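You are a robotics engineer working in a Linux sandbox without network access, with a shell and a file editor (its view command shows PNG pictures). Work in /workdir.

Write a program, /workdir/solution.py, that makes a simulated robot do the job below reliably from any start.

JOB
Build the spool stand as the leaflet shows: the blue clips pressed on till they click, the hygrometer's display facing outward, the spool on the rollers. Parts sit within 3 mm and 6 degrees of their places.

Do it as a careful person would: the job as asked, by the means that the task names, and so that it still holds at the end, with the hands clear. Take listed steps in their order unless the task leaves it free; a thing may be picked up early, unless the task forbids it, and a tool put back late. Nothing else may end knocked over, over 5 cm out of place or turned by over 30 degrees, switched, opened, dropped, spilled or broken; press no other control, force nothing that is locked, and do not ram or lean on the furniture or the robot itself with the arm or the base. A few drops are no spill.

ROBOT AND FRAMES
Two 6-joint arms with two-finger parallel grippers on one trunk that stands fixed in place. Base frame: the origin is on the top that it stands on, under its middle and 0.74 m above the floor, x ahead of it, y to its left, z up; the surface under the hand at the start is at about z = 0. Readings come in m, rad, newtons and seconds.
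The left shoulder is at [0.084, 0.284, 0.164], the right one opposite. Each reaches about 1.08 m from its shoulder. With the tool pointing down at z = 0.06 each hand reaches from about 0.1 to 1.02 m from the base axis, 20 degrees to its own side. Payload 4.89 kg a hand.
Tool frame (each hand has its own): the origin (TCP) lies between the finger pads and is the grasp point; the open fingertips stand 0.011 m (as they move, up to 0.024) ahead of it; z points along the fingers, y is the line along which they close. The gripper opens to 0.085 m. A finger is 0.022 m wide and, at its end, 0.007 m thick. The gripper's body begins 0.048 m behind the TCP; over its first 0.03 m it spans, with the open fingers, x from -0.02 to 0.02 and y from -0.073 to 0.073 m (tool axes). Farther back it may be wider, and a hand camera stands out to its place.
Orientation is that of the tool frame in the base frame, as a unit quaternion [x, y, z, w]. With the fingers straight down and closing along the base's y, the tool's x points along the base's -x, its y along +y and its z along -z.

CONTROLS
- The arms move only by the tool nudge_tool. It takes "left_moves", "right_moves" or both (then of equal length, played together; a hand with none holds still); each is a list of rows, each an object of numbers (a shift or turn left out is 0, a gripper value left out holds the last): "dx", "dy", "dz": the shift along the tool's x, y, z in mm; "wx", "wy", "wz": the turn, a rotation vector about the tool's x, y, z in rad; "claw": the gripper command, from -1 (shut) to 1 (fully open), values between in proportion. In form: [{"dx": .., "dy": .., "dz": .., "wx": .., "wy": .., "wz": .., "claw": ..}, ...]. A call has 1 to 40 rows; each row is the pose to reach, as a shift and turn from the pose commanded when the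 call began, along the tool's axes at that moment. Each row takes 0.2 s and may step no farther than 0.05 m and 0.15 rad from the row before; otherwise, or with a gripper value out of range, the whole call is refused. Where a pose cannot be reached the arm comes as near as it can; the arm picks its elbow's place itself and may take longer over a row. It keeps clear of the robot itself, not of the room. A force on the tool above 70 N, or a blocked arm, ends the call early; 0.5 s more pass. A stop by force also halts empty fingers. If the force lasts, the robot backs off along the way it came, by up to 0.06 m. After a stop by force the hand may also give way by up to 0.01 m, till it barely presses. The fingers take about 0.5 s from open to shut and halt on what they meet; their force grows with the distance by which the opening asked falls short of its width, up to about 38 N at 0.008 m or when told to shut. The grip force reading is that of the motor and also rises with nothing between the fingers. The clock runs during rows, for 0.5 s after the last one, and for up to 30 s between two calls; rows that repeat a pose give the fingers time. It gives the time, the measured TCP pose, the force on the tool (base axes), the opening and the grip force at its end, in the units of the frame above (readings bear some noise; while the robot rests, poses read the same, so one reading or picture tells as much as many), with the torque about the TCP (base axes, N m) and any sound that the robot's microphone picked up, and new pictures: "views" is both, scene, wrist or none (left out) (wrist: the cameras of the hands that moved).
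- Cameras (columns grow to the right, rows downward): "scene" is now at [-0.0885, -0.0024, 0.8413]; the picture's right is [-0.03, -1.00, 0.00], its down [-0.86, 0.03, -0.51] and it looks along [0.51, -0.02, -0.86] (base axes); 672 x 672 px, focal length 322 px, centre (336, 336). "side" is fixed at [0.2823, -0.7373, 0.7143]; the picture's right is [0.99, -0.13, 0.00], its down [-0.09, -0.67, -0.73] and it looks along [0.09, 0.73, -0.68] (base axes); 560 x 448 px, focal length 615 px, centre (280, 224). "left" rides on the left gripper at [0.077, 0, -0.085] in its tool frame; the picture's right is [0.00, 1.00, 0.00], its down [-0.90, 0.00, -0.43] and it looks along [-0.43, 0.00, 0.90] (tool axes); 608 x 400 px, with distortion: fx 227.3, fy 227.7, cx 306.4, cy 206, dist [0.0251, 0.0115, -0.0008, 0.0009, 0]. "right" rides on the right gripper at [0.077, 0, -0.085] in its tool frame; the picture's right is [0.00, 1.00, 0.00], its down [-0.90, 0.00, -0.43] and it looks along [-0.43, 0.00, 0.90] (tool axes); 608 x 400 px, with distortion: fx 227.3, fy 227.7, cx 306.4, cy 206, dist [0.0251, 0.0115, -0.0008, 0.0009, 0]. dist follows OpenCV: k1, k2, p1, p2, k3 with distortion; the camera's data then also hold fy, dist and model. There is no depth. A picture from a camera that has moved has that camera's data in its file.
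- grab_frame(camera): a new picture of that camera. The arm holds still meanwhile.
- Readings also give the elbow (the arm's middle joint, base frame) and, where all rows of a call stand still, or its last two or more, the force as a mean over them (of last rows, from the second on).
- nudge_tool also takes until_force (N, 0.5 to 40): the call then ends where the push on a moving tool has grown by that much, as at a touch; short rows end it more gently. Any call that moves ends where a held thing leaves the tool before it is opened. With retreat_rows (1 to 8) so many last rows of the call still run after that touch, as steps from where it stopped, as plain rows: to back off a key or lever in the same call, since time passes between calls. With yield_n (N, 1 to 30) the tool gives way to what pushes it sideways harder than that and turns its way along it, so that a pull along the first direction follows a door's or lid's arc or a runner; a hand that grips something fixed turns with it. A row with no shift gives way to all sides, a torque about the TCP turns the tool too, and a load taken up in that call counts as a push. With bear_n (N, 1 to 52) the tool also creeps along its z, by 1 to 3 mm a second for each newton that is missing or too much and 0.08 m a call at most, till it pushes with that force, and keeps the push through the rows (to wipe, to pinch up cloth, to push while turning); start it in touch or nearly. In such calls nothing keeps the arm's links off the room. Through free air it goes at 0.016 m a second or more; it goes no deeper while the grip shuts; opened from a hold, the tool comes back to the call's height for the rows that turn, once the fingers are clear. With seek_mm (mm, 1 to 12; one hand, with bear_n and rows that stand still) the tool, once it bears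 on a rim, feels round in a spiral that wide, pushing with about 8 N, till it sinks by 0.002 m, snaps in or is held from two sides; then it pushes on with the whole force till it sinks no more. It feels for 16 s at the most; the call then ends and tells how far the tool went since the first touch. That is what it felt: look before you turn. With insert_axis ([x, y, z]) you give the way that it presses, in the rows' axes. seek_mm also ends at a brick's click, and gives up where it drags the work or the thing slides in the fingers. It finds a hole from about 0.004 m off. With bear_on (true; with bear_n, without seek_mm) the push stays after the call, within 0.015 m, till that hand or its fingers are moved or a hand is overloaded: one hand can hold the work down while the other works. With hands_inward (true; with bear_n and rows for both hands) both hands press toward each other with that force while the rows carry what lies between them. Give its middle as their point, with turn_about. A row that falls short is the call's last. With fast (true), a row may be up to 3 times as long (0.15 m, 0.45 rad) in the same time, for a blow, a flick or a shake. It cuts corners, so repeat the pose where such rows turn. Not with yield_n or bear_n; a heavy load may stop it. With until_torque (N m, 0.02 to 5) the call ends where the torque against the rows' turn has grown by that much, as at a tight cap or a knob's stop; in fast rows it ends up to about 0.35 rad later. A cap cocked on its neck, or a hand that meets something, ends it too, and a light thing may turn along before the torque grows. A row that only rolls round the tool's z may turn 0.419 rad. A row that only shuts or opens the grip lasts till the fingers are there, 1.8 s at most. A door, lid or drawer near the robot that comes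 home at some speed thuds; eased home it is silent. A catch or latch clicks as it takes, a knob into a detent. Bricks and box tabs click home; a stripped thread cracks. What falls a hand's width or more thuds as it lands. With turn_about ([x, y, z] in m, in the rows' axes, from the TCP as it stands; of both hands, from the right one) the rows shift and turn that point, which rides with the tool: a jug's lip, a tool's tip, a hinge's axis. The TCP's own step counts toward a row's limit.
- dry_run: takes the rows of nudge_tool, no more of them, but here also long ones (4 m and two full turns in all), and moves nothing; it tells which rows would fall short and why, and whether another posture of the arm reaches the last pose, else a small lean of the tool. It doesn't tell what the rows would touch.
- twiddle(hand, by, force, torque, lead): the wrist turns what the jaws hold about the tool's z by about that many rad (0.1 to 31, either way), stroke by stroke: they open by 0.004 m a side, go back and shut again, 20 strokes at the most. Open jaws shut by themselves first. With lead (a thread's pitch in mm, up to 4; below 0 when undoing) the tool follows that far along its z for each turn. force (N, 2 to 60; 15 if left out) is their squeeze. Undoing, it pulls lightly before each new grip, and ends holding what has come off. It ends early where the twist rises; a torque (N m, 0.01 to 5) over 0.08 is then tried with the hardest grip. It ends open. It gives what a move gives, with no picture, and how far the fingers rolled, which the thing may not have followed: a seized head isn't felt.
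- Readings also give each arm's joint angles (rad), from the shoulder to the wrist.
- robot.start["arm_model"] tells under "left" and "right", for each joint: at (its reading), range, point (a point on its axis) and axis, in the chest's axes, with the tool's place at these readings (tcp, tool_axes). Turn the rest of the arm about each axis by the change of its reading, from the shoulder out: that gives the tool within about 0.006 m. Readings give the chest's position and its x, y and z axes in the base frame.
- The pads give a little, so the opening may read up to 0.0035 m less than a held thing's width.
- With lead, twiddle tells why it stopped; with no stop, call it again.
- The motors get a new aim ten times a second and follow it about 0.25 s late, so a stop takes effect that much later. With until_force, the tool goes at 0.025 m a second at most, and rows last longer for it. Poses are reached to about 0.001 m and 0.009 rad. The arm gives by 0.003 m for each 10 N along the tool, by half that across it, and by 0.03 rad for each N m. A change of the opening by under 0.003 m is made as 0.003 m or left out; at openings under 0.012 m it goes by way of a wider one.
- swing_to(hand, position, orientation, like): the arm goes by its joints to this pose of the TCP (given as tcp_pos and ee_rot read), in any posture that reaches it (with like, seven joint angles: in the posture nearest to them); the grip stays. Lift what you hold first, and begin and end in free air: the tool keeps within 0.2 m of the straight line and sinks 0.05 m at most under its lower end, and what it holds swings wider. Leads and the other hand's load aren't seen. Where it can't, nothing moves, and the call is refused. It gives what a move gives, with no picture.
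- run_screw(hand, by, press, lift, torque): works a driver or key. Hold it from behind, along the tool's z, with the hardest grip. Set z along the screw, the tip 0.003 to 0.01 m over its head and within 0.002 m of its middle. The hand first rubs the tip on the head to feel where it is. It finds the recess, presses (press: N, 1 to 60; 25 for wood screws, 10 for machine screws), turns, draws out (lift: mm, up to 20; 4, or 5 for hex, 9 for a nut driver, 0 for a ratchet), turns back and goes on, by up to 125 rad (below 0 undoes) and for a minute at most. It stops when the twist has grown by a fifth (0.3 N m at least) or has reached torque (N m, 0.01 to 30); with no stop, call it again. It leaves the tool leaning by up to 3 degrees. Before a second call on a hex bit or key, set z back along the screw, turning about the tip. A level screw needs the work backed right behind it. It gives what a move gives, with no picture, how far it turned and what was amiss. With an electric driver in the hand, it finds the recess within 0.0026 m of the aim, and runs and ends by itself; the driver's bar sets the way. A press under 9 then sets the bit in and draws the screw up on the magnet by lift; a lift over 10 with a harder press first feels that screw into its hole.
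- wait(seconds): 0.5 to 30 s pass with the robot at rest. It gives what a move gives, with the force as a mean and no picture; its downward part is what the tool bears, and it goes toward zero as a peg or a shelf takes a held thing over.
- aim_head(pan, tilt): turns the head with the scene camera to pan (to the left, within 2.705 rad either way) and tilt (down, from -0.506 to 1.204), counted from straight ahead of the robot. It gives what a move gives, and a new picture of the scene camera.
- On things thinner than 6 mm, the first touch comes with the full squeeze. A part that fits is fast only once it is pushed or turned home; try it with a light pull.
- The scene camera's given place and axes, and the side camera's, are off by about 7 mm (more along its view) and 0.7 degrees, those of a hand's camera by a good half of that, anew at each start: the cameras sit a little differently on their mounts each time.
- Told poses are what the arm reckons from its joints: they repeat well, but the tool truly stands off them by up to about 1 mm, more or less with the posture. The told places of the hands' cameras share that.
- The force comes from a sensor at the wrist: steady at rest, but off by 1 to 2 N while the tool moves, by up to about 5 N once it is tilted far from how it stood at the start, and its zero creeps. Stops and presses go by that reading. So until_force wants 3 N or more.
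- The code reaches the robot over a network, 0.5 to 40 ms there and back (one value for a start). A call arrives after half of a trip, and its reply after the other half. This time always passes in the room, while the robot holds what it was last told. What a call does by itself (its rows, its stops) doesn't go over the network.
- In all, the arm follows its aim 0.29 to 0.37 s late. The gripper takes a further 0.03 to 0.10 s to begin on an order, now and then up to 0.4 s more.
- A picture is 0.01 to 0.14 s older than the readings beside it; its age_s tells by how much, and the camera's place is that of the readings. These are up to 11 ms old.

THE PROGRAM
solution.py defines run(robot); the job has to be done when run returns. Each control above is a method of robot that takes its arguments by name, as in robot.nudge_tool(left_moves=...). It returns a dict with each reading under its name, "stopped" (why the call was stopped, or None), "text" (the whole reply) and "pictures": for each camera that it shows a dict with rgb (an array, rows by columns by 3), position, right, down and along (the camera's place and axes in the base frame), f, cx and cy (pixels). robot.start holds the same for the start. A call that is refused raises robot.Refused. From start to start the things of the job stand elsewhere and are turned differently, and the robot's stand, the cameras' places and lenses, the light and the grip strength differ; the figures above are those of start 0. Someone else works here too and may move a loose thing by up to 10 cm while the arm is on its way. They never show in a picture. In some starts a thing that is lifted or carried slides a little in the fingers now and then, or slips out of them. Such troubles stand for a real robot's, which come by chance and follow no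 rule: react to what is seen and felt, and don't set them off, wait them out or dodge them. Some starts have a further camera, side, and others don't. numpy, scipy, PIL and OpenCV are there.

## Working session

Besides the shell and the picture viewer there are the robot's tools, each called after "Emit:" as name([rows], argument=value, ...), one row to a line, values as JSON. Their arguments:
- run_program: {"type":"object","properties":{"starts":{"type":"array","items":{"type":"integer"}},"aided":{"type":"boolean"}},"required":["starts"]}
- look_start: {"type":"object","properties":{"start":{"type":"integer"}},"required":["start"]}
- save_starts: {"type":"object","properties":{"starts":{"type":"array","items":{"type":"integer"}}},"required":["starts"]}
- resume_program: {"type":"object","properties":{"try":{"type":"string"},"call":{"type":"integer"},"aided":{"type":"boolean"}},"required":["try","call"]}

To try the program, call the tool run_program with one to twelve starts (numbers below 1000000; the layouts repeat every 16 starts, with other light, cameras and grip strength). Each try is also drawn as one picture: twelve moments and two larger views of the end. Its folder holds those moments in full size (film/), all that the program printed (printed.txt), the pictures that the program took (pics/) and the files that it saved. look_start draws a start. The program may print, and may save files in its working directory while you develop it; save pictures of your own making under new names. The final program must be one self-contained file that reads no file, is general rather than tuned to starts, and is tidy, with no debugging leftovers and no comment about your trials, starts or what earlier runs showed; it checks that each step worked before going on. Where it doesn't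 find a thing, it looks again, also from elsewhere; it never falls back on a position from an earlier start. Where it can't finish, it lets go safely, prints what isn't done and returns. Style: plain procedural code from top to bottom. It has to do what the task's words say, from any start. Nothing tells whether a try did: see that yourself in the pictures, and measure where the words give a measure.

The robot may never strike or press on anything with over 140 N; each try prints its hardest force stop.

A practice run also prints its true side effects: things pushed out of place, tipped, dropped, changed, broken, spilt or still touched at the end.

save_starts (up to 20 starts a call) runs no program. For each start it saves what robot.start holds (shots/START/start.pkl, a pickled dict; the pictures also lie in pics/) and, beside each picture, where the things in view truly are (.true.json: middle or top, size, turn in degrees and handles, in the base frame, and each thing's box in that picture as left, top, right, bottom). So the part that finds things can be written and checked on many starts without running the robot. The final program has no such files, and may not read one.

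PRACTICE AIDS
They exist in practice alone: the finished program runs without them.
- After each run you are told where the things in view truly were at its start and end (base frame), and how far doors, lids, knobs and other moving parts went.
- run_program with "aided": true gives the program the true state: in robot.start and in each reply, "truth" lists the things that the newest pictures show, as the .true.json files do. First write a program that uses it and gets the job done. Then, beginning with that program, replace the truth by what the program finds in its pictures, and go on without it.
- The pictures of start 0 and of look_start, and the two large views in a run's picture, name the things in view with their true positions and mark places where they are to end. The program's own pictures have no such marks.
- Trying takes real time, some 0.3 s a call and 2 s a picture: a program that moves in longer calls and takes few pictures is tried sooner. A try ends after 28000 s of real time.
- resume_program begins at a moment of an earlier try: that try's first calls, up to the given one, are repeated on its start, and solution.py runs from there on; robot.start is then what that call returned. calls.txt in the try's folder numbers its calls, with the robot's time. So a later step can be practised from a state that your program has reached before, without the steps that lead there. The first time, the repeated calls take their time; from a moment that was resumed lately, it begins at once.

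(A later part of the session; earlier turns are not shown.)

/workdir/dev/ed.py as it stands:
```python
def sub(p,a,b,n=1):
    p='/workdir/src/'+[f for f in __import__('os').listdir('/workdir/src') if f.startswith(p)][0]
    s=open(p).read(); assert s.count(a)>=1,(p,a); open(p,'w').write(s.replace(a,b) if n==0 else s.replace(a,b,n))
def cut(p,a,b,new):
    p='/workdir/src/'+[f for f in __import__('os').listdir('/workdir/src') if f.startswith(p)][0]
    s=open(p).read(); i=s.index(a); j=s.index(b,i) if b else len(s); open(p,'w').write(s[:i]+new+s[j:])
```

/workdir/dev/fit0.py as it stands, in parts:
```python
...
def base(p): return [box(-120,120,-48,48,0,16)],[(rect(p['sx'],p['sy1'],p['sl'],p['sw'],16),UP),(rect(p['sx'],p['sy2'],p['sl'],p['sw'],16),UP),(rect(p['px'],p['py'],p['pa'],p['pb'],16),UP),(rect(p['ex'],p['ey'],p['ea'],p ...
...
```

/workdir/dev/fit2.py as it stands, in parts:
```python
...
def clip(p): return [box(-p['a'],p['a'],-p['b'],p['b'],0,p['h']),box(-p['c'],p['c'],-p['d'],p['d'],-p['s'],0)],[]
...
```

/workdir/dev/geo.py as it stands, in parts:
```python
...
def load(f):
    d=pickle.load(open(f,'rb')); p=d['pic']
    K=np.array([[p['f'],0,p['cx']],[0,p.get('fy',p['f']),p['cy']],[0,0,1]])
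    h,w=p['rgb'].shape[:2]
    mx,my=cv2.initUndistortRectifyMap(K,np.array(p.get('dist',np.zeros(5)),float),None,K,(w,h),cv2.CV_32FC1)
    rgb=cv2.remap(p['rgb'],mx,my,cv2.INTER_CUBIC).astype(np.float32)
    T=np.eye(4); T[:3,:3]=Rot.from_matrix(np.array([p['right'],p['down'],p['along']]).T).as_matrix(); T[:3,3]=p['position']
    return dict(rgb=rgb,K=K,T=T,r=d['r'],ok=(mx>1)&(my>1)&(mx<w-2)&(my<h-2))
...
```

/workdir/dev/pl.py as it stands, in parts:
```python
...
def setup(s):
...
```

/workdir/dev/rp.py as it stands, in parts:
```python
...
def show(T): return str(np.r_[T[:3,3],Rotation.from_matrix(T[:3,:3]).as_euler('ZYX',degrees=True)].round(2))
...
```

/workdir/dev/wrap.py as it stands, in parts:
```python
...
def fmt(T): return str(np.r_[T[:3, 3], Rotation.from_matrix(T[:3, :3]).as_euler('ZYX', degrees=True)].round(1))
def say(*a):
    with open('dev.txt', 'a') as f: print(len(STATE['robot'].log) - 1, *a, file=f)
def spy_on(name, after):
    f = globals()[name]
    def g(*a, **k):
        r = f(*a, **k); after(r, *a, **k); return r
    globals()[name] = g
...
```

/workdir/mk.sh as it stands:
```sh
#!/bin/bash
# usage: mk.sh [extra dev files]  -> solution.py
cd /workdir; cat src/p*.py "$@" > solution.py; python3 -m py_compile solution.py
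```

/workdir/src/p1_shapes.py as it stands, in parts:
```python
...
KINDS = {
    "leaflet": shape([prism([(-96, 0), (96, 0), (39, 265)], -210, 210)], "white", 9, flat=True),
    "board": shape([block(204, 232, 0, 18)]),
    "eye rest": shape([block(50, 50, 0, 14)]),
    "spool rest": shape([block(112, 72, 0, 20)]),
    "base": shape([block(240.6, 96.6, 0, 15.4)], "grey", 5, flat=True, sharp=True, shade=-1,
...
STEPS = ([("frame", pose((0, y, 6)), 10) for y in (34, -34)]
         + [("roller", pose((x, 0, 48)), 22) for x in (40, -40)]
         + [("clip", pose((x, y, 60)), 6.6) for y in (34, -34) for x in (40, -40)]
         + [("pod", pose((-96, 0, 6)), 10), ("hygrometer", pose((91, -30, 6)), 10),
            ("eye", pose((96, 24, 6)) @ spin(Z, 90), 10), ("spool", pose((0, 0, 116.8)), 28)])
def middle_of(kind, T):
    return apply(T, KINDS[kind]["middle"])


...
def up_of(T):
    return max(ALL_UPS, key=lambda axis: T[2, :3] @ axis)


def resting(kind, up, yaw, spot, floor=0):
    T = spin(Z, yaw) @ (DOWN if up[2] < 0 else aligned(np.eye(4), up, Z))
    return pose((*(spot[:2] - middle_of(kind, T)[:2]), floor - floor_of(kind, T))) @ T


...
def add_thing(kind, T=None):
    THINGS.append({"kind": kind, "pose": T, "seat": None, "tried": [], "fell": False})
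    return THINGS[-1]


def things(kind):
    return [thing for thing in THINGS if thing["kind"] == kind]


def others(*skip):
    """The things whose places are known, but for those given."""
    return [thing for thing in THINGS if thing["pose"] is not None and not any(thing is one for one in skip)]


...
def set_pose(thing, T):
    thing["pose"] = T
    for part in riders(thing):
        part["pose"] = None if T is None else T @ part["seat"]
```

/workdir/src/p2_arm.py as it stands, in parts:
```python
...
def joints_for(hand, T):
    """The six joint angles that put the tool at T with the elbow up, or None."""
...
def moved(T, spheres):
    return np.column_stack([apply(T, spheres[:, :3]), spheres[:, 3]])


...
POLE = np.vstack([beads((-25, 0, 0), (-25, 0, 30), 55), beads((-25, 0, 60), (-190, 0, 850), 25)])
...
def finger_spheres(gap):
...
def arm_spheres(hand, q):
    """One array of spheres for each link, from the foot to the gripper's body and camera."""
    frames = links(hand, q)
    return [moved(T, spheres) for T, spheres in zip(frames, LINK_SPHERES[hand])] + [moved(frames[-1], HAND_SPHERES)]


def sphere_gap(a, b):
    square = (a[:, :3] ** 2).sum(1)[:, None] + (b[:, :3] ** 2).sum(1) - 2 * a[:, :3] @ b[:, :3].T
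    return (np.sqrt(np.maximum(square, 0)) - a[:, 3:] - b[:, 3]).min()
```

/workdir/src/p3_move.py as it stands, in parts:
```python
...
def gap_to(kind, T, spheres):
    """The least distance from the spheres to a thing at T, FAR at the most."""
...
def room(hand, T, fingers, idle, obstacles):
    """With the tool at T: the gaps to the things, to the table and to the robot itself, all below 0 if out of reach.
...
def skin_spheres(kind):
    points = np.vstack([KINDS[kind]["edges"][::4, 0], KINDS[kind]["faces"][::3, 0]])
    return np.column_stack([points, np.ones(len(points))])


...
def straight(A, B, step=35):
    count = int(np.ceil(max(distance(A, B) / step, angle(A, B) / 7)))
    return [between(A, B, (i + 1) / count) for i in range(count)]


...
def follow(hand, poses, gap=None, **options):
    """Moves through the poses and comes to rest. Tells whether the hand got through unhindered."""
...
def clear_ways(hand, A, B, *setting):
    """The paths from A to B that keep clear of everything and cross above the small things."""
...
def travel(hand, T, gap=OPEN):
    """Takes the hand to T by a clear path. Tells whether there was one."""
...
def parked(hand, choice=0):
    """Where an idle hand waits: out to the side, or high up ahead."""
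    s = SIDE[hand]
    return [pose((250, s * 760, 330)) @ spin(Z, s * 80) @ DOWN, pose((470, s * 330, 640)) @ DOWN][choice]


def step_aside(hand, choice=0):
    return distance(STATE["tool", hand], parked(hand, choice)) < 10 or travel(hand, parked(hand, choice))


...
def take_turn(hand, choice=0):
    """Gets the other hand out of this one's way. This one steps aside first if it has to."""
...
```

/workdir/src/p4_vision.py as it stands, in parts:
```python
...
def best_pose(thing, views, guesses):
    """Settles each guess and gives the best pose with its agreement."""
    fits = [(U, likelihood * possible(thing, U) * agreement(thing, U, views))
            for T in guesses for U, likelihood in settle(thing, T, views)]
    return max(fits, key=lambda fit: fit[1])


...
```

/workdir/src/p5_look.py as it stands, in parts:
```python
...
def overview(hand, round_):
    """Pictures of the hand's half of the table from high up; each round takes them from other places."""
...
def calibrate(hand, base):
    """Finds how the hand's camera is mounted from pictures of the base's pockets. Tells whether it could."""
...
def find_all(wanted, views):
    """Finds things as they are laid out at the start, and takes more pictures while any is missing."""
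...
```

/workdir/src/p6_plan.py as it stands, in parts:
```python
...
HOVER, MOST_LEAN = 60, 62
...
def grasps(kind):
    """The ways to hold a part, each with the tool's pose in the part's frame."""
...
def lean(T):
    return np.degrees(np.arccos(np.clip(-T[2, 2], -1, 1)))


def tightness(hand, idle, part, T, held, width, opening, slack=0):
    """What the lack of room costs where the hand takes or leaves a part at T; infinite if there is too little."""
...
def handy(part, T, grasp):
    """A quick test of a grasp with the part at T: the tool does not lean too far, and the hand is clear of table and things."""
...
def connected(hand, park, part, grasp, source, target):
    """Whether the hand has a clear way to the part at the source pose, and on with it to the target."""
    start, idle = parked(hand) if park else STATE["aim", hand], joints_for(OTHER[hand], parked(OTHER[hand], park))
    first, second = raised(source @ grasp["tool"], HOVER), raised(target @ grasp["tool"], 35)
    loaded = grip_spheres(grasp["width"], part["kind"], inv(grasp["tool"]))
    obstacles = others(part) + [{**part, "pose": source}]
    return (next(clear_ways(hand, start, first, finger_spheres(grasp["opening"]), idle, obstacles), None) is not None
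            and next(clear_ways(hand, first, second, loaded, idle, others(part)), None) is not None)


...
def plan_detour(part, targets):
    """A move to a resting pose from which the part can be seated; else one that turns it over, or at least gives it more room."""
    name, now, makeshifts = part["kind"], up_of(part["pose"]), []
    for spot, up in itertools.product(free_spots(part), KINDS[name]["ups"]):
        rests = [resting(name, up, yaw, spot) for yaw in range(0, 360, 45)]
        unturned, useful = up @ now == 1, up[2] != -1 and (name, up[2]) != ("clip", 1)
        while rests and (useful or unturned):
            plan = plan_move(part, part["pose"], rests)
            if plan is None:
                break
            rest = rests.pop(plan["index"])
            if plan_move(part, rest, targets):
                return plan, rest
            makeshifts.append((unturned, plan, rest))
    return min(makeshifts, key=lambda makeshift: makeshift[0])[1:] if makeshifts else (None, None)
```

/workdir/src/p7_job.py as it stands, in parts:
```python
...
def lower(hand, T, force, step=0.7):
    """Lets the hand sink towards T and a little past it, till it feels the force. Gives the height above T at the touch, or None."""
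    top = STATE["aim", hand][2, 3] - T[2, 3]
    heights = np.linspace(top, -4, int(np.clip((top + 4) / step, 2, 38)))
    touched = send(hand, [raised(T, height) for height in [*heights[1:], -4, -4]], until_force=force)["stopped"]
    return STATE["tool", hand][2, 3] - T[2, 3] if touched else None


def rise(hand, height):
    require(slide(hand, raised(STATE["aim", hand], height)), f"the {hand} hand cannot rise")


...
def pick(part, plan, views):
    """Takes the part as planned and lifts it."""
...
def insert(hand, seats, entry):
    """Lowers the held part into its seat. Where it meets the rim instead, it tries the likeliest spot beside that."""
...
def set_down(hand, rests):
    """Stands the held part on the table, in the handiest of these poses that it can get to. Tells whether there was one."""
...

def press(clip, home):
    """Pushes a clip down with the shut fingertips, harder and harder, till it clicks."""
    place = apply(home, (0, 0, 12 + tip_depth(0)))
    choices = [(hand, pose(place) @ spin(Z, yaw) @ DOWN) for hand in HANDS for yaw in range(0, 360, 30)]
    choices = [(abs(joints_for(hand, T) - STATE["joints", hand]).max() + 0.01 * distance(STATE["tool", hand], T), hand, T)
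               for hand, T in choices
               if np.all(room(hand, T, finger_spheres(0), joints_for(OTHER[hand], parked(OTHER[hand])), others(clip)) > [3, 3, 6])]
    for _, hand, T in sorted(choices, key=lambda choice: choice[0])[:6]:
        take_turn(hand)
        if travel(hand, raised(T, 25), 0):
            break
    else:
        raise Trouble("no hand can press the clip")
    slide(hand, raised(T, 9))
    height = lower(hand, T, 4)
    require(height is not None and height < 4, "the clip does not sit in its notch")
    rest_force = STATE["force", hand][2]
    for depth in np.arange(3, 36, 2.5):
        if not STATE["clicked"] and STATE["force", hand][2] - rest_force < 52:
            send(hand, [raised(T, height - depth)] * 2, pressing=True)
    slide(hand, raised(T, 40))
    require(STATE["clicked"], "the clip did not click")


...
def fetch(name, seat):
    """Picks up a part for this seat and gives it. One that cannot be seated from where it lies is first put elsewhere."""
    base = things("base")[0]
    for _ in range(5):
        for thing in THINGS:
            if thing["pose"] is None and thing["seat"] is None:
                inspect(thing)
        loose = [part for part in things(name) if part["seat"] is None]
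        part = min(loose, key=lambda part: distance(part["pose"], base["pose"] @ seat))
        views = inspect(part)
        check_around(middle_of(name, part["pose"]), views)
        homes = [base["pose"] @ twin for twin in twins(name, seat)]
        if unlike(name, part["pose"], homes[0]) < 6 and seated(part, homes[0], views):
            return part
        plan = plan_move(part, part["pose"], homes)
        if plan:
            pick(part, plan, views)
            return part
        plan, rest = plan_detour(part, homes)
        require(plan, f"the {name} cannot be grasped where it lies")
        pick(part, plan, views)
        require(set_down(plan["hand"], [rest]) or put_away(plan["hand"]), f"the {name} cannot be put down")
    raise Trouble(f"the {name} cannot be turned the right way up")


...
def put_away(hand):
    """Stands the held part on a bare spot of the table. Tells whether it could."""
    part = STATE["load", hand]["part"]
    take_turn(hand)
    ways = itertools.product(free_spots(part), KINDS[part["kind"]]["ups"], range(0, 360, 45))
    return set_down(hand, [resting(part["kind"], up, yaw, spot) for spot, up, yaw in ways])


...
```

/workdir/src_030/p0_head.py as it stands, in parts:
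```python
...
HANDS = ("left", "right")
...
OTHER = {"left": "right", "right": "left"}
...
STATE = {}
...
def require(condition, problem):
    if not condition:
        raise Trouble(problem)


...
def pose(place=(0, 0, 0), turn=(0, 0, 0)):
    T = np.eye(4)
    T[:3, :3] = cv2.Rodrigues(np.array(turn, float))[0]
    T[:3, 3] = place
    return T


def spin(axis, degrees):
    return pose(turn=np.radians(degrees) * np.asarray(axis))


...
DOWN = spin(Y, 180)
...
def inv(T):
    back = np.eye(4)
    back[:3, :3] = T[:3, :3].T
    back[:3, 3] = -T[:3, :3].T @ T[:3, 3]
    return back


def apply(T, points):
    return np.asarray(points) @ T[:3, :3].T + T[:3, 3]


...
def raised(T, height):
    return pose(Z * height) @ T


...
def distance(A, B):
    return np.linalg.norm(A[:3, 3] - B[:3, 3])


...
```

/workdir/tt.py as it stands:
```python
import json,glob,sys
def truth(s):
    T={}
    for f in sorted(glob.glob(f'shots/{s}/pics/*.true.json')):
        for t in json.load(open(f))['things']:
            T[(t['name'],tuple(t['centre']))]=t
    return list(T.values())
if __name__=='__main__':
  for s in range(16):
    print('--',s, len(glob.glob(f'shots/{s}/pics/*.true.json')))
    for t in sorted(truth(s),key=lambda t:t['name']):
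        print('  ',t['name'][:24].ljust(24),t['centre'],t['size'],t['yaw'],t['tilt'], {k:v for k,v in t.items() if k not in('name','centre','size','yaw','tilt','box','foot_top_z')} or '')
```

View /workdir/runs/031_start40/film.png

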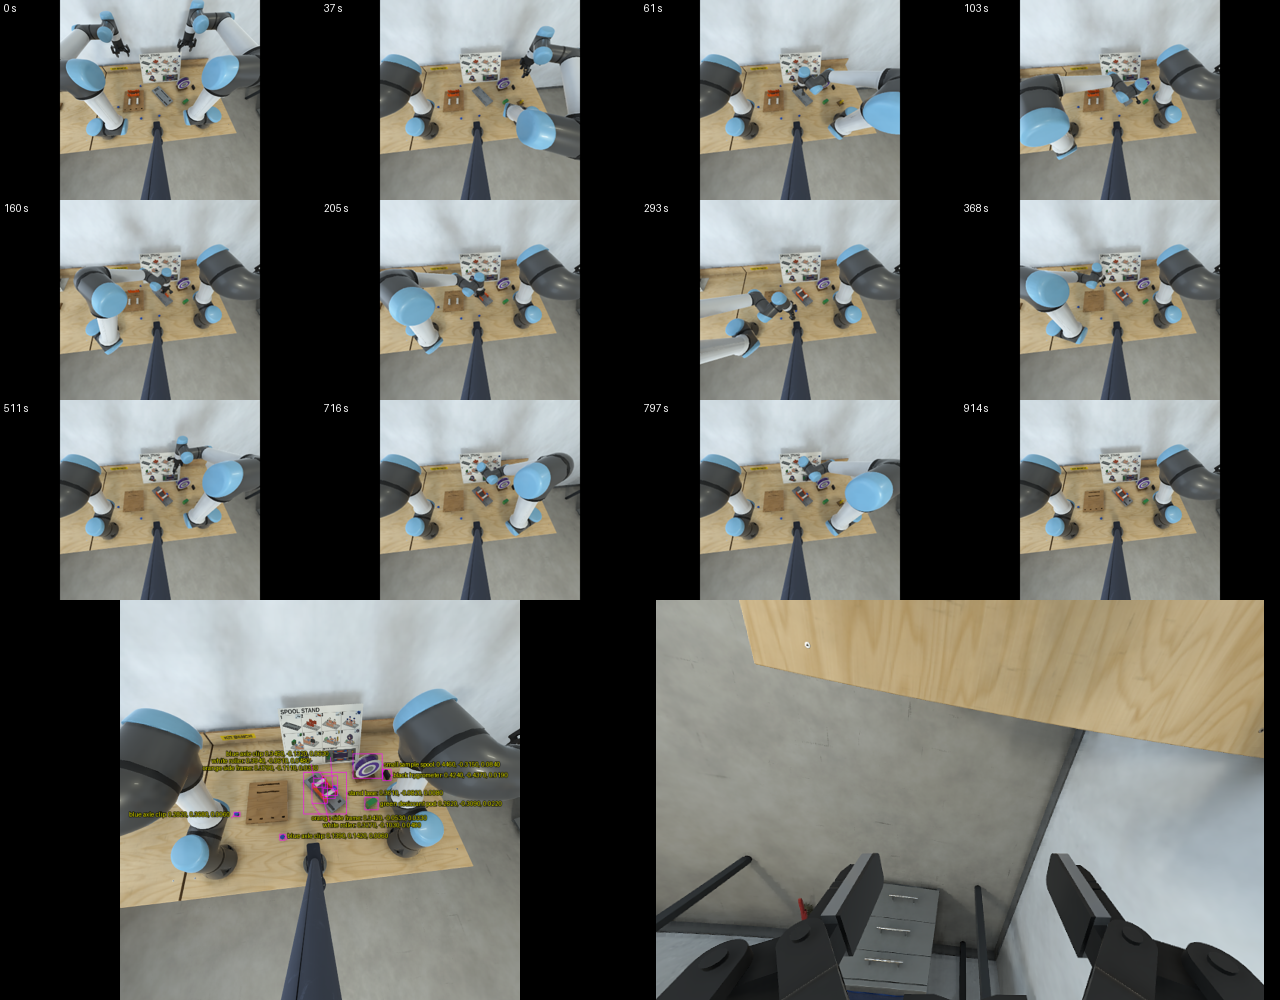

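```bash
cd /workdir && python3 -c "
import cv2,numpy as np
a=[cv2.imread(f'runs/031_start40/pics/{i}_right.png')[::-1,::-1] for i in (537,541)]
cv2.imwrite('pics/a.png',np.hstack(a))"
cat > /tmp/a.py <<'EOF'
import sys; sys.path.insert(0,'/workdir/dev'); sys.argv=['x']
exec(open('/workdir/dev/pl.py').read())
setup(8); base=things('base')[0]
for name,seat,entry in STEPS[:5]:
    part=min([p for p in things(name) if p['seat'] is None],key=lambda p:distance(p['pose'],base['pose']@seat)); part['seat']=seat; set_pose(base,base['pose'])
part=[p for p in things('clip') if p['seat'] is None][0]
for up in (Y,-Y):
  part['pose']=resting('clip',up,-116,np.array([523,-274.])); print(show(part['pose']))
  res=[]
  for g in grasps('clip'):
    tool=part['pose']@g['tool']
    if lean(tool)>MOST_LEAN: continue
    for h in HANDS:
        idle=joints_for(OTHER[h],parked(OTHER[h]))
        r=np.min([room(h,raised(tool,z),finger_spheres(g['opening']),idle,others(part)) for z in (0,30,60)],axis=0)
        res.append((min(r[0],r[1]+2,r[2]),h,g['width'],round(lean(tool)),r.round(1)))
  res.sort(key=lambda r:-r[0]); [print(r) for r in res[:5]]
EOF
python3 /tmp/a.py
```

```text
[ 525.34 -275.14    5.75 -116.      0.     90.  ]
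(np.float64(-4.034169760504227), 'left', 18.5, 0, array([-4. ,  5.2, 34.8]))
(np.float64(-4.034169760504227), 'right', 18.5, 0, array([-4. ,  5.2, 34.8]))
(np.float64(-4.783811828941424), 'left', 18.5, 0, array([-4.8, 10.6, 34.8]))
(np.float64(-4.783811828941424), 'right', 18.5, 0, array([-4.8, 10.6, 34.8]))
(np.float64(-5.2025565594754255), 'left', 18.5, 0, array([-5.2,  4.7, 34.8]))
[ 520.66 -272.86    5.75 -116.      0.    -90.  ]
(np.float64(-4.034169760324971), 'left', 18.5, 0, array([-4. ,  5.2, 34.8]))
(np.float64(-4.034169760324971), 'right', 18.5, 0, array([-4. ,  5.2, 34.8]))
(np.float64(-4.783811828748469), 'left', 18.5, 0, array([-4.8, 10.6, 34.8]))
(np.float64(-4.783811828748469), 'right', 18.5, 0, array([-4.8, 10.6, 34.8]))
(np.float64(-5.202556559297491), 'left', 18.5, 0, array([-5.2,  4.7, 34.8]))
```

View /workdir/pics/a.png

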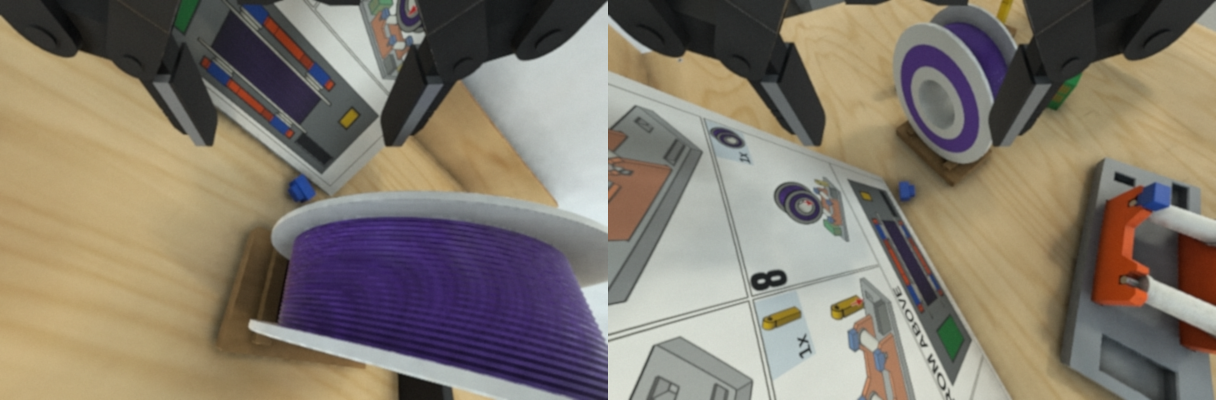

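```bash
cd /workdir && nproc && cat > dev/mc.py <<'EOF'
import sys; sys.path.insert(0,'/workdir/dev'); ARGS=sys.argv[1:]; sys.argv=['x']
exec(open('/workdir/dev/pl.py').read())
def staged(s,n=4):
    setup(s); base=things('base')[0]
    for name,seat,entry in STEPS[:n]:
        loose=[p for p in things(name) if p['seat'] is None]
        part=min(loose,key=lambda p:distance(p['pose'],base['pose']@seat)) if loose else add_thing(name)
        part['seat']=seat; set_pose(base,base['pose'])
    return [p for p in things('clip') if p['seat'] is None][0]
def landing(part,rng):
    """a clip that rolls from a random place in a random direction and stops at walls"""
    while 1:
        up=[Y,-Y,Y,-Y,Y,-Y,X,-X,-Z,-Z][rng.integers(10)]; yaw=rng.uniform(0,360)
        p=np.array([rng.uniform(120,520),rng.uniform(-250,400)]); a=rng.uniform(0,2*np.pi); d=np.array([np.cos(a),np.sin(a)])
        def free(p):
            sp=moved(resting('clip',up,yaw,p),skin_spheres('clip'))
            feet=np.vstack([POLE]+[arm_spheres(h,STATE['joints',h])[0] for h in HANDS])
            return p[0]<700 and p[0]>0 and sphere_gap(sp,feet)>0 and all(gap_to(o['kind'],o['pose'],sp)>0 for o in others(part))
        if not free(p): continue
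        for k in range(int(rng.exponential(120)/4)):
            if not free(p+4*d):
                q=p-d*rng.uniform(0,25); p=q if free(q) else p; break
            p=p+4*d
        return resting('clip',up,yaw,p)
def graspable(part,T):
    for g in grasps('clip'):
        if handy(part,T,g):
            for h,pk in itertools.product(HANDS,(0,1)):
                if tightness(h,joints_for(OTHER[h],parked(OTHER[h],pk)),part,T,inv(g['tool']),g['width'],g['opening'])<np.inf: return True
    return False
if ARGS and ARGS[0]=='mc':
  out=[]
  for s in map(int,ARGS[1:]):
    part=staged(s); rng=np.random.default_rng(s); bad=0; N=30
    for k in range(N):
        T=part['pose']=landing(part,rng)
        if not graspable(part,T):
            bad+=1; m=middle_of('clip',T); out.append((s,T))
            print(s,m[:2].round(),up_of(T),[(o['kind'],round(gap_to(o['kind'],o['pose'],np.array([[*m,0]])))) for o in others(part) if gap_to(o['kind'],o['pose'],np.array([[*m,0]]))<39],flush=True)
    print('layout',s,'bad',bad,'of',N,flush=True)
  pickle.dump(out,open(f'/tmp/bad_{ARGS[1]}.pkl','wb'))
EOF
export OMP_NUM_THREADS=1 OPENBLAS_NUM_THREADS=1; for a in "0 1 2 3" "4 5 6 7" "8 9 10 11" "12 13 14 15"; do (timeout 550 python3 dev/mc.py mc $a > "/tmp/mc_${a%% *}.txt" 2>&1 &) ; done; sleep 5; while pgrep -f dev/mc.py >/dev/null; do sleep 3; done; cat /tmp/mc_*.txt | cut -c1-140
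```

```text
2
0 [468.  89.] [-0. -0. -1.] [('base', 25), ('board', 15)]
0 [ 471. -194.] [-0. -1. -0.] [('base', 17), ('hygrometer', 15)]
layout 0 bad 2 of 30
layout 1 bad 0 of 30
layout 2 bad 0 of 30
layout 3 bad 0 of 30
layout 12 bad 0 of 30
13 [ 281. -185.] [-1. -0. -0.] [('pod', 12)]
layout 13 bad 1 of 30
14 [ 434. -244.] [-0. -0. -1.] [('spool', 39), ('spool rest', 23)]
layout 14 bad 1 of 30
15 [ 52. -17.] [-0. -1. -0.] []
15 [ 38. 335.] [-0. -1. -0.] []
layout 15 bad 2 of 30
4 [264.  71.] [0. 1. 0.] [('board', 13)]
4 [143. 388.] [-0. -0. -1.] []
layout 4 bad 2 of 30
5 [118. 339.] [-0. -1. -0.] []
layout 5 bad 1 of 30
6 [  52. -323.] [-0. -0. -1.] []
layout 6 bad 1 of 30
layout 7 bad 0 of 30
8 [321. -36.] [-0. -1. -0.] [('base', 13), ('frame', 24)]
layout 8 bad 1 of 30
9 [129. 355.] [-0. -0. -1.] []
layout 9 bad 1 of 30
layout 10 bad 0 of 30
layout 11 bad 0 of 30
```

```bash
cd /workdir && cat > /tmp/e.py <<'EOF'
exec(open('/workdir/dev/ed.py').read())
sub('p3','''def step_aside(hand, choice=0):''','''def idle_joints(hand, choice=0):
    """The other arm's joint angles while it waits for this hand."""
    return joints_for(OTHER[hand], parked(OTHER[hand], choice))


def step_aside(hand, choice=0):''')
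sub('p6','joints_for(OTHER[hand], parked(OTHER[hand], park))','idle_joints(hand, park)',0)
sub('p7','joints_for(OTHER[hand], parked(OTHER[hand]))','idle_joints(hand)')
sub('p6','''if makeshifts else (None, None)
''','''if makeshifts else (None, None)


def roomy(part, T):
    """Whether a hand has ample room for a fairly upright grasp of the part at T."""
    upright = (grasp for grasp in grasps(part["kind"]) if lean(T @ grasp["tool"]) < 35 and handy(part, T, grasp))
    return any(tightness(hand, idle_joints(hand), part, T, inv(grasp["tool"]), grasp["width"], grasp["opening"]) < 3
               for grasp in upright for hand in HANDS)


def touches(part):
    """The hands and tool poses that have room to rest the shut fingertips on the part's top, the most upright first."""
    corners, tips = apply(part["pose"], KINDS[part["kind"]]["corners"]), finger_spheres(0)
    top = corners[corners[:, 2] > corners[:, 2].max() - 1].mean(0)
    slants = [np.eye(4)] + [spin(spin(Z, heading)[:3, 0], slant) for slant in (15, 30, 45) for heading in range(0, 360, 30)]
    for slant, yaw, hand in itertools.product(slants, range(0, 360, 15), HANDS):
        T = slant @ spin(Z, yaw) @ DOWN
        points = apply(T, tips[:, :3]) - tips[:, 3:] * Z
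        T = pose(top - points[points[:, 2] < points[:, 2].min() + 1].mean(0)) @ T
        if all(np.all(room(hand, raised(T, height), tips, idle_joints(hand), others(part)) > [3, 1, 3]) for height in (0, 25)):
            yield hand, T


def plan_drags(part):
    """Ways to draw a part to a roomy place, each as the hand, the tool's pose on the part and the shift."""
    skin, choices = moved(part["pose"], skin_spheres(part["kind"])), list(itertools.islice(touches(part), 80))
    for length, heading in itertools.product((40, 80, 120), range(0, 360, 20)) if choices else ():
        stages = [pose(way * spin(Z, heading)[:3, 0]) for way in np.linspace(0, length, length // 8)]
        gaps = [min(gap_to(other["kind"], other["pose"], moved(stage, skin)) for other in others(part)) for stage in stages]
        if min(gaps) > np.clip(gaps[0], -3, 3) - 0.3 and roomy(part, stages[-1] @ part["pose"]):
            for hand, T in choices:
                poses = [stage @ T for stage in stages] + [raised(stages[-1] @ T, 40)]
                if all(np.all(room(hand, U, finger_spheres(0), idle_joints(hand), others(part)) > [3, 1, 3]) for U in poses):
                    yield hand, T, stages[-1]
''')
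sub('p7','''def press(clip, home):''','''def drag(part):
    """Draws a part out of a cramped place, the shut fingertips resting lightly on it. Tells whether there was a way."""
    for hand, T, shift in itertools.islice(plan_drags(part), 12):
        take_turn(hand)
        if travel(hand, raised(T, 25), 0):
            height = lower(hand, T, 3.5)
            require(height is not None and height < 5, f"the fingertips did not come down on the {part['kind']}")
            T = raised(T, height - 1.5)
            follow(hand, [T] + straight(T, shift @ T, 4), until_force=12)
            set_pose(part, pose((STATE["tool", hand] - T)[:3, 3] * [1, 1, 0]) @ part["pose"])
            rise(hand, 40)
            return True
    return False


def press(clip, home):''')
sub('p7','''        require(plan, f"the {name} cannot be grasped where it lies")
        pick(part, plan, views)
        require(set_down(plan["hand"], [rest]) or put_away(plan["hand"]), f"the {name} cannot be put down")
''','''        if plan:
            pick(part, plan, views)
            require(set_down(plan["hand"], [rest]) or put_away(plan["hand"]), f"the {name} cannot be put down")
        else:
            require(drag(part), f"the {name} cannot be grasped where it lies")
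''')
EOF
python3 /tmp/e.py; cat > /tmp/a.py <<'EOF'
import sys; sys.argv=['x']
exec(open('/workdir/dev/mc.py').read())
cases=[(8,resting('clip',Y,-116,np.array([523,-274.])))]+sum([pickle.load(open(f,'rb')) for f in sorted(glob.glob('/tmp/bad_*.pkl'))],[])
for s,T in cases:
    part=staged(s); part['pose']=T; t=time.time(); n=len(list(itertools.islice(touches(part),80)))
    got=None
    for k,(h,U,sh) in enumerate(itertools.islice(plan_drags(part),12)):
        if next(clear_ways(h,parked(h),raised(U,25),finger_spheres(0),idle_joints(h),others()),None) is not None: got=(k,h,round(lean(U)),sh[:2,3].round()); break
    print(s,middle_of('clip',T).round(),n,got,round(time.time()-t,1),flush=True)
EOF
timeout 560 python3 /tmp/a.py; cat dev/mkres.py
```

```text
8 [ 523. -274.    6.] 18 (0, 'left', 15, array([-7., 39.])) 8.3
0 [468.  89.   9.] 80 (0, 'left', 0, array([40.,  0.])) 1.4
0 [ 471. -194.    6.] 80 (0, 'left', 0, array([-40.,   0.])) 2.6
13 [ 281. -185.   11.] 22 (0, 'left', 15, array([40.,  0.])) 9.2
14 [ 434. -244.    9.] 30 (0, 'left', 45, array([38., 14.])) 14.5
15 [ 52. -17.   6.] 0 None 6.6
15 [ 38. 335.   6.] 0 None 3.4
4 [264.  71.   6.] 80 (0, 'left', 0, array([-38., -14.])) 2.3
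4 [143. 388.   9.] 0 None 3.1
5 [118. 339.   6.] 0 None 3.6
6 [  52. -323.    9.] 0 None 4.1
8 [321. -36.   6.] 80 (0, 'left', 0, array([20., 35.])) 8.0
9 [129. 355.   9.] 0 None 3.7
# usage: mkres.py RUNDIR CALL BODY.py  -> solution.py that goes on from that picture call
import sys,pickle,base64,subprocess,zlib
exec(open('/workdir/dev/rp.py').read())
L=load_log(sys.argv[1]); i=int(sys.argv[2]); reset(); restore(L,pics(L)[0]); restore(L,i)
for t in THINGS: t['seat']=None if t['seat'] is None else [k for k,x in enumerate(STEPS) if x[1] is t['seat']][0]; t['tried']=[]
blob=base64.b64encode(zlib.compress(pickle.dumps(({k:v for k,v in STATE.items() if k[0] in('mount','offset','load','calibrated','wood','foot','range')},THINGS)))).decode()
open('/tmp/res.py','w').write(f'''
import base64,zlib
def _run(robot):
    st,th=pickle.loads(zlib.decompress(base64.b64decode("{blob}")))
    STATE.clear(); STATE.update(st); THINGS[:]=th; STATE['robot']=robot
    for t in THINGS: t['seat']=None if t['seat'] is None else STEPS[t['seat']][1]
    note(robot.wait(seconds=0.5))
    for h in HANDS: STATE['aim',h]=STATE['tool',h]
    body()
'''+open(sys.argv[3]).read())
subprocess.run(['/workdir/mk.sh','dev/wrap.py','/tmp/res.py'])
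```

Emit:
save_starts(starts=[40])

```text
shots/40: start.pkl, pics/000_scene.true.json, pics/000_right.true.json, pics/000_left.true.json, pics/000_side.true.json
```

```bash
cd /workdir && tail -8 runs/031_start40/calls.txt
```

```text
484 896.6 s nudge_tool
485 896.6 s grab_frame
486 897.0 s dry_run
487 900.9 s nudge_tool
488 903.3 s nudge_tool
489 903.3 s grab_frame
490 908.7 s dry_run
491 914.3 s nudge_tool
```

```bash
cd /workdir && python3 - <<'EOF'
import pickle,numpy as np
st=pickle.load(open('shots/40/start.pkl','rb'))
am={h:{k:np.array(st['arm_model'][h][k]).tolist() for k in ('point','range')} for h in ('left','right')}
open('/tmp/res40.py','w').write(f'''

# ======== dev: go on from the end of an earlier try
_ra = read_arms
def read_arms(start):
    _ra({{**STATE['robot'].wait(seconds=0.5), 'arm_model': {am!r}}})
def survey():
    views = overview("left", 0) + overview("right", 0)
    find_all([add_thing(kind) for kind in ("leaflet", "spool")], views)
    base = add_thing('base', resting('base', Z, -147, np.array([361, -82.])))
    for name, seat, _ in STEPS[:5]: add_thing(name)['seat'] = seat
    set_pose(base, base['pose'])
    add_thing('board', resting('board', Z, -91, np.array([336, 214.])))
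    add_thing('spool rest', resting('spool rest', Z, -79, np.array([445, -313.])))
    add_thing('eye rest', resting('eye rest', Z, -69, np.array([234, -460.])))
    for h in ('right', 'left'): assert calibrate(h, base)
    for thing in things("leaflet") + things("spool"): set_pose(thing, best_pose(thing, views, [thing["pose"]])[0])
    find_all([add_thing(k) for k in ('pod', 'hygrometer', 'eye')], views)
    for x, y, a in ((523, -274, -116), (139, 142, 117), (282, 368, -111)): add_thing('clip', resting('clip', Y, a, np.array([x, y * 1.])))
''')
EOF
cat >> dev/wrap.py <<'EOF'
spy_on('drag', lambda r, p: say('TROUBLE x dragged', r, fmt(p['pose'])))
EOF
./mk.sh dev/wrap.py /tmp/res40.py
```

```text
(no output)
```

Emit:
resume_program(try="031_start40", call=491, aided=true)

```text
start 40: the program ran to its end; ended at 2074 s after 542 calls; force stops 0; side effects: none; picture: runs/033_start40/film.png
truly, at the start (base frame, m): stand base middle [0.361, -0.083, 0.008], turned -147.0 degrees; orange side frame middle [0.388, 0.213, 0.033], turned -91.0 degrees; white roller middle [0.318, 0.253, 0.026], turned -91.0 degrees; orange side frame middle [0.434, 0.212, 0.033], turned -91.0 degrees; white roller middle [0.317, 0.173, 0.026], turned -91.0 degrees; green desiccant pod middle [0.262, -0.309, 0.022], turned -153.0 degrees; black hygrometer middle [0.424, -0.437, 0.019], turned 9.0 degrees; yellow filament eye middle [0.234, -0.46, 0.04], turned -69.0 degrees; small sample spool middle [0.446, -0.315, 0.084], turned -79.0 degrees; blue axle clip middle [0.513, 0.146, 0.006], turned 16.0 degrees; blue axle clip middle [0.139, 0.142, 0.006], turned 117.0 degrees; blue axle clip middle [0.282, 0.368, 0.006], turned -111.0 degrees; blue axle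 clip middle [0.148, -0.03, 0.006], turned -38.0 degrees; leaflet middle [0.639, -0.099, 0.133], turned -91.0 degrees; spool rest middle [0.445, -0.313, 0.01], turned -79.0 degrees; parts board middle [0.336, 0.214, 0.009], turned -91.0 degrees
truly, at the end (base frame, m): stand base middle [0.36, -0.082, 0.008], turned -147.0 degrees; orange side frame middle [0.378, -0.111, 0.033], turned -147.0 degrees; white roller middle [0.394, -0.061, 0.048], turned -147.0 degrees; orange side frame middle [0.341, -0.054, 0.033], turned -147.0 degrees; white roller middle [0.326, -0.104, 0.048], turned -147.0 degrees; green desiccant pod middle [0.441, -0.03, 0.028], turned -147.0 degrees; black hygrometer middle [0.267, -0.106, 0.025], turned -148.0 degrees; yellow filament eye middle [0.292, -0.155, 0.04], turned 34.0 degrees; small sample spool middle [0.36, -0.082, 0.116], turned 33.0 degrees; blue axle clip middle [0.412, -0.089, 0.063], turned 32.0 degrees; blue axle clip middle [0.308, -0.075, 0.063], turned -147.0 degrees; blue axle clip middle [0.375, -0.032, 0.063], turned 32.0 degrees; blue axle clip middle [0.345, -0.133, 0.063], turned 33.0 degrees; new hot end middle [0.338, 0.97, 0.029], turned -90.0 degrees; spare part rest middle [0.34, 0.97, 0.011], turned -90.0 degrees; guide rest middle [0.234, -0.46, 0.007], turned -69.0 degrees
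Trying again: the hygrometer left the fingers
Trying again: the hygrometer left the fingers
The spool stand is built.
```

```bash
cd /workdir; grep -v "   best" runs/033_start40/dev.txt | grep -v "refit\|in hand" | cut -c1-150 | head -30; echo ...; grep -v "   best" runs/033_start40/dev.txt | grep -i "hygro\|REPLY\|detour" | cut -c1-170 | head -60
```

```text
59 calib right True [ 0.33 -2.76  2.75] [-0.14 -0.39  0.1 ] [ 0.02 -0.01 -0.09] [ 360.2  -81.7    0.  -147.5    0.     0. ]
84 calib left True [-1.19 -2.97  0.94] [0.25 0.73 0.46] [-1.05  0.01  0.03] [ 360.3  -81.7    0.  -147.3    0.     0. ]
94 inspect clip [ 520.  -272.4    5.8   62.5   -0.    90. ] err [-0.7  0.4 -0.2] y-116.0 t90
94 plan clip None
94 detour None
103   lower 3.5 -0.2 [-0.9  0.3]
105 TROUBLE x dragged True [ 512.9 -233.9    5.8   62.5   -0.    90. ]
115 inspect clip [ 513.6 -233.6    5.7   63.     0.    90. ] err [-1.   0.2 -0.3] y-116.0 t90
115 plan clip None
115 detour ('right', 0, 8, 22, '[177.4   0.    5.8  90.    0.   90. ]')
122   picked gap 22.0
126   lower 3.5 0.2 [-0.2  0.1]
134 inspect clip [176.9   0.8   5.8  89.8   0.   90. ] err [-0.5  0.8 -0.2] y-90.0 t90
134 plan clip ('right', 0, 66, 22, 38)
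141   picked gap 22.0
148   lower 3.5 0.7 [0.4 0.7]
151   seated clip True 0.84 err [-1.  -0.1 -1.4] y32.0 t0
155   lower 4 0.8 [0.  0.5]
160   REPLY snap None
161   pressed
167 inspect clip [136.3 141.    5.8 117.7  -0.   90. ] err [-0.4  0.2 -0.2] y117.0 t90
167 plan clip ('right', 0, 66, 22, 38)
174   picked gap 22.0
180   lower 3.5 5.4 [ 0.  -0.1]
182   lower 3.5 7.0 [-0.4 -0.5]
182   felt 0
184   lower 3.5 1.8 [ 0.5 -0.3]
187   seated clip True 0.87 err [-0.7  0.3 -1.4] y-147.0 t0
191   lower 4 0.8 [-0.2 -0.1]
194   REPLY snap None
...
94 detour None
115 detour ('right', 0, 8, 22, '[177.4   0.    5.8  90.    0.   90. ]')
160   REPLY snap None
194   REPLY snap None
205 detour ('right', 1, 20, 22, '[180.   -2.6   5.8 180.    0.   90. ]')
270   REPLY snap None
308 inspect hygrometer [ 423.3 -436.1   -0.     8.8    0.    -0. ] err [-0.7  0.9 -0. ] y9.0 t0
308 plan hygrometer ('right', 0, 4, 14, 10)
313   refit hygrometer [ 423.6 -436.4    0.     7.7    0.     0. ] 0.63 err [-0.4  0.6  0. ] y9.0 t0
315   refit hygrometer [ 423.7 -437.5   -0.3    8.7    0.     0. ] 0.87 err [-0.3 -0.5 -0.3] y9.0 t0
319   REPLY None stopped in row 4 (right hand): the held thing left the tool; the commanded pose is now the measured one
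319 TROUBLE the hygrometer left the fingers 0.87
338 inspect hygrometer [ 428.3 -423.5    7.   -17.3    0.   -90. ] err [-1.   1.6  0. ] y-17.0 t90
344 inspect hygrometer [ 428.3 -423.6    7.   -17.5    0.   -90. ] err [-1.   1.6  0. ] y-17.0 t90
344 plan hygrometer None
344 detour ('right', 0, 41, 48, '[ 233.4 -286.6    7.   135.     0.   -90. ]')
347   refit hygrometer [ 428.2 -423.5    7.   -17.5    0.   -90. ] 0.82 err [-1.1  1.6 -0. ] y-17.0 t90
349   refit hygrometer [ 428.3 -423.2    7.   -17.7    0.   -90. ] 0.74 err [-0.9  1.9  0. ] y-17.0 t90
365 inspect hygrometer [ 233.7 -285.7    7.   135.1   -0.   -90. ] err [-0.7 -0.1  0. ] y135.0 t90
365 plan hygrometer None
365 detour ('right', 0, 70, 38, '[ 239. -300.   24.  180.   90.    0.]')
371   refit hygrometer [ 233.7 -285.5    7.   135.    -0.   -90. ] 0.75 err [-0.7  0.1  0. ] y135.0 t90
373   refit hygrometer [ 234.  -285.2    6.7  135.    -0.   -90. ] 0.75 err [-0.4  0.4 -0.3] y135.0 t90
377   REPLY None stopped in row 14 (right hand): the held thing left the tool; the commanded pose is now the measured one
377 TROUBLE the hygrometer left the fingers 0.75
408 inspect hygrometer [ 361.  -241.7    7.  -121.5    0.    90. ] err [-0.2  1.2 -0. ] y-121.0 t90
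414 inspect hygrometer [ 361.3 -242.     7.  -121.5    0.    90. ] err [ 0.1  1.  -0. ] y-121.0 t90
414 plan hygrometer None
414 detour ('right', 0, 67, 48, '[ 220. -300.    0.  -45.    0.    0.]')
417   refit hygrometer [ 361.3 -242.1    7.  -121.6    0.    90. ] 0.7 err [ 0.1  0.9 -0. ] y-121.0 t90
419   refit hygrometer [ 362.4 -242.7    6.4 -121.3    0.    90. ] 0.85 err [ 1.2  0.1 -0.6] y-121.0 t90
434 inspect hygrometer [ 219.9 -299.    -0.   -45.6   -0.     0. ] err [-1.1 -0.  -0. ] y-45.0 t0
434 plan hygrometer ('left', 1, 24, 14, 20)
442   refit hygrometer [ 220.  -298.5   -0.   -45.4   -0.     0. ] 0.81 err [-1.   0.5 -0. ] y-45.0 t0
444   refit hygrometer [ 219.8 -298.3   -0.4  -45.3   -0.     0. ] 0.85 err [-1.2  0.7 -0.4] y-45.0 t0
471   seated hygrometer True 0.73 err [0.1 0.3 0. ] y-148.0 t0
540   gone? hygrometer False 0.71
```

```bash
cd /workdir && rm -rf src_034 && cp -r src src_034 && ./mk.sh && python3 dev/lint.py && grep -c "dev" solution.py; md5sum solution.py
```

```text
unused def run
undefined set()
dups []
1724 lines; longest 135 over140 0
[]
0
40da5f1314379686f73f7771e6feac8f  solution.py
```

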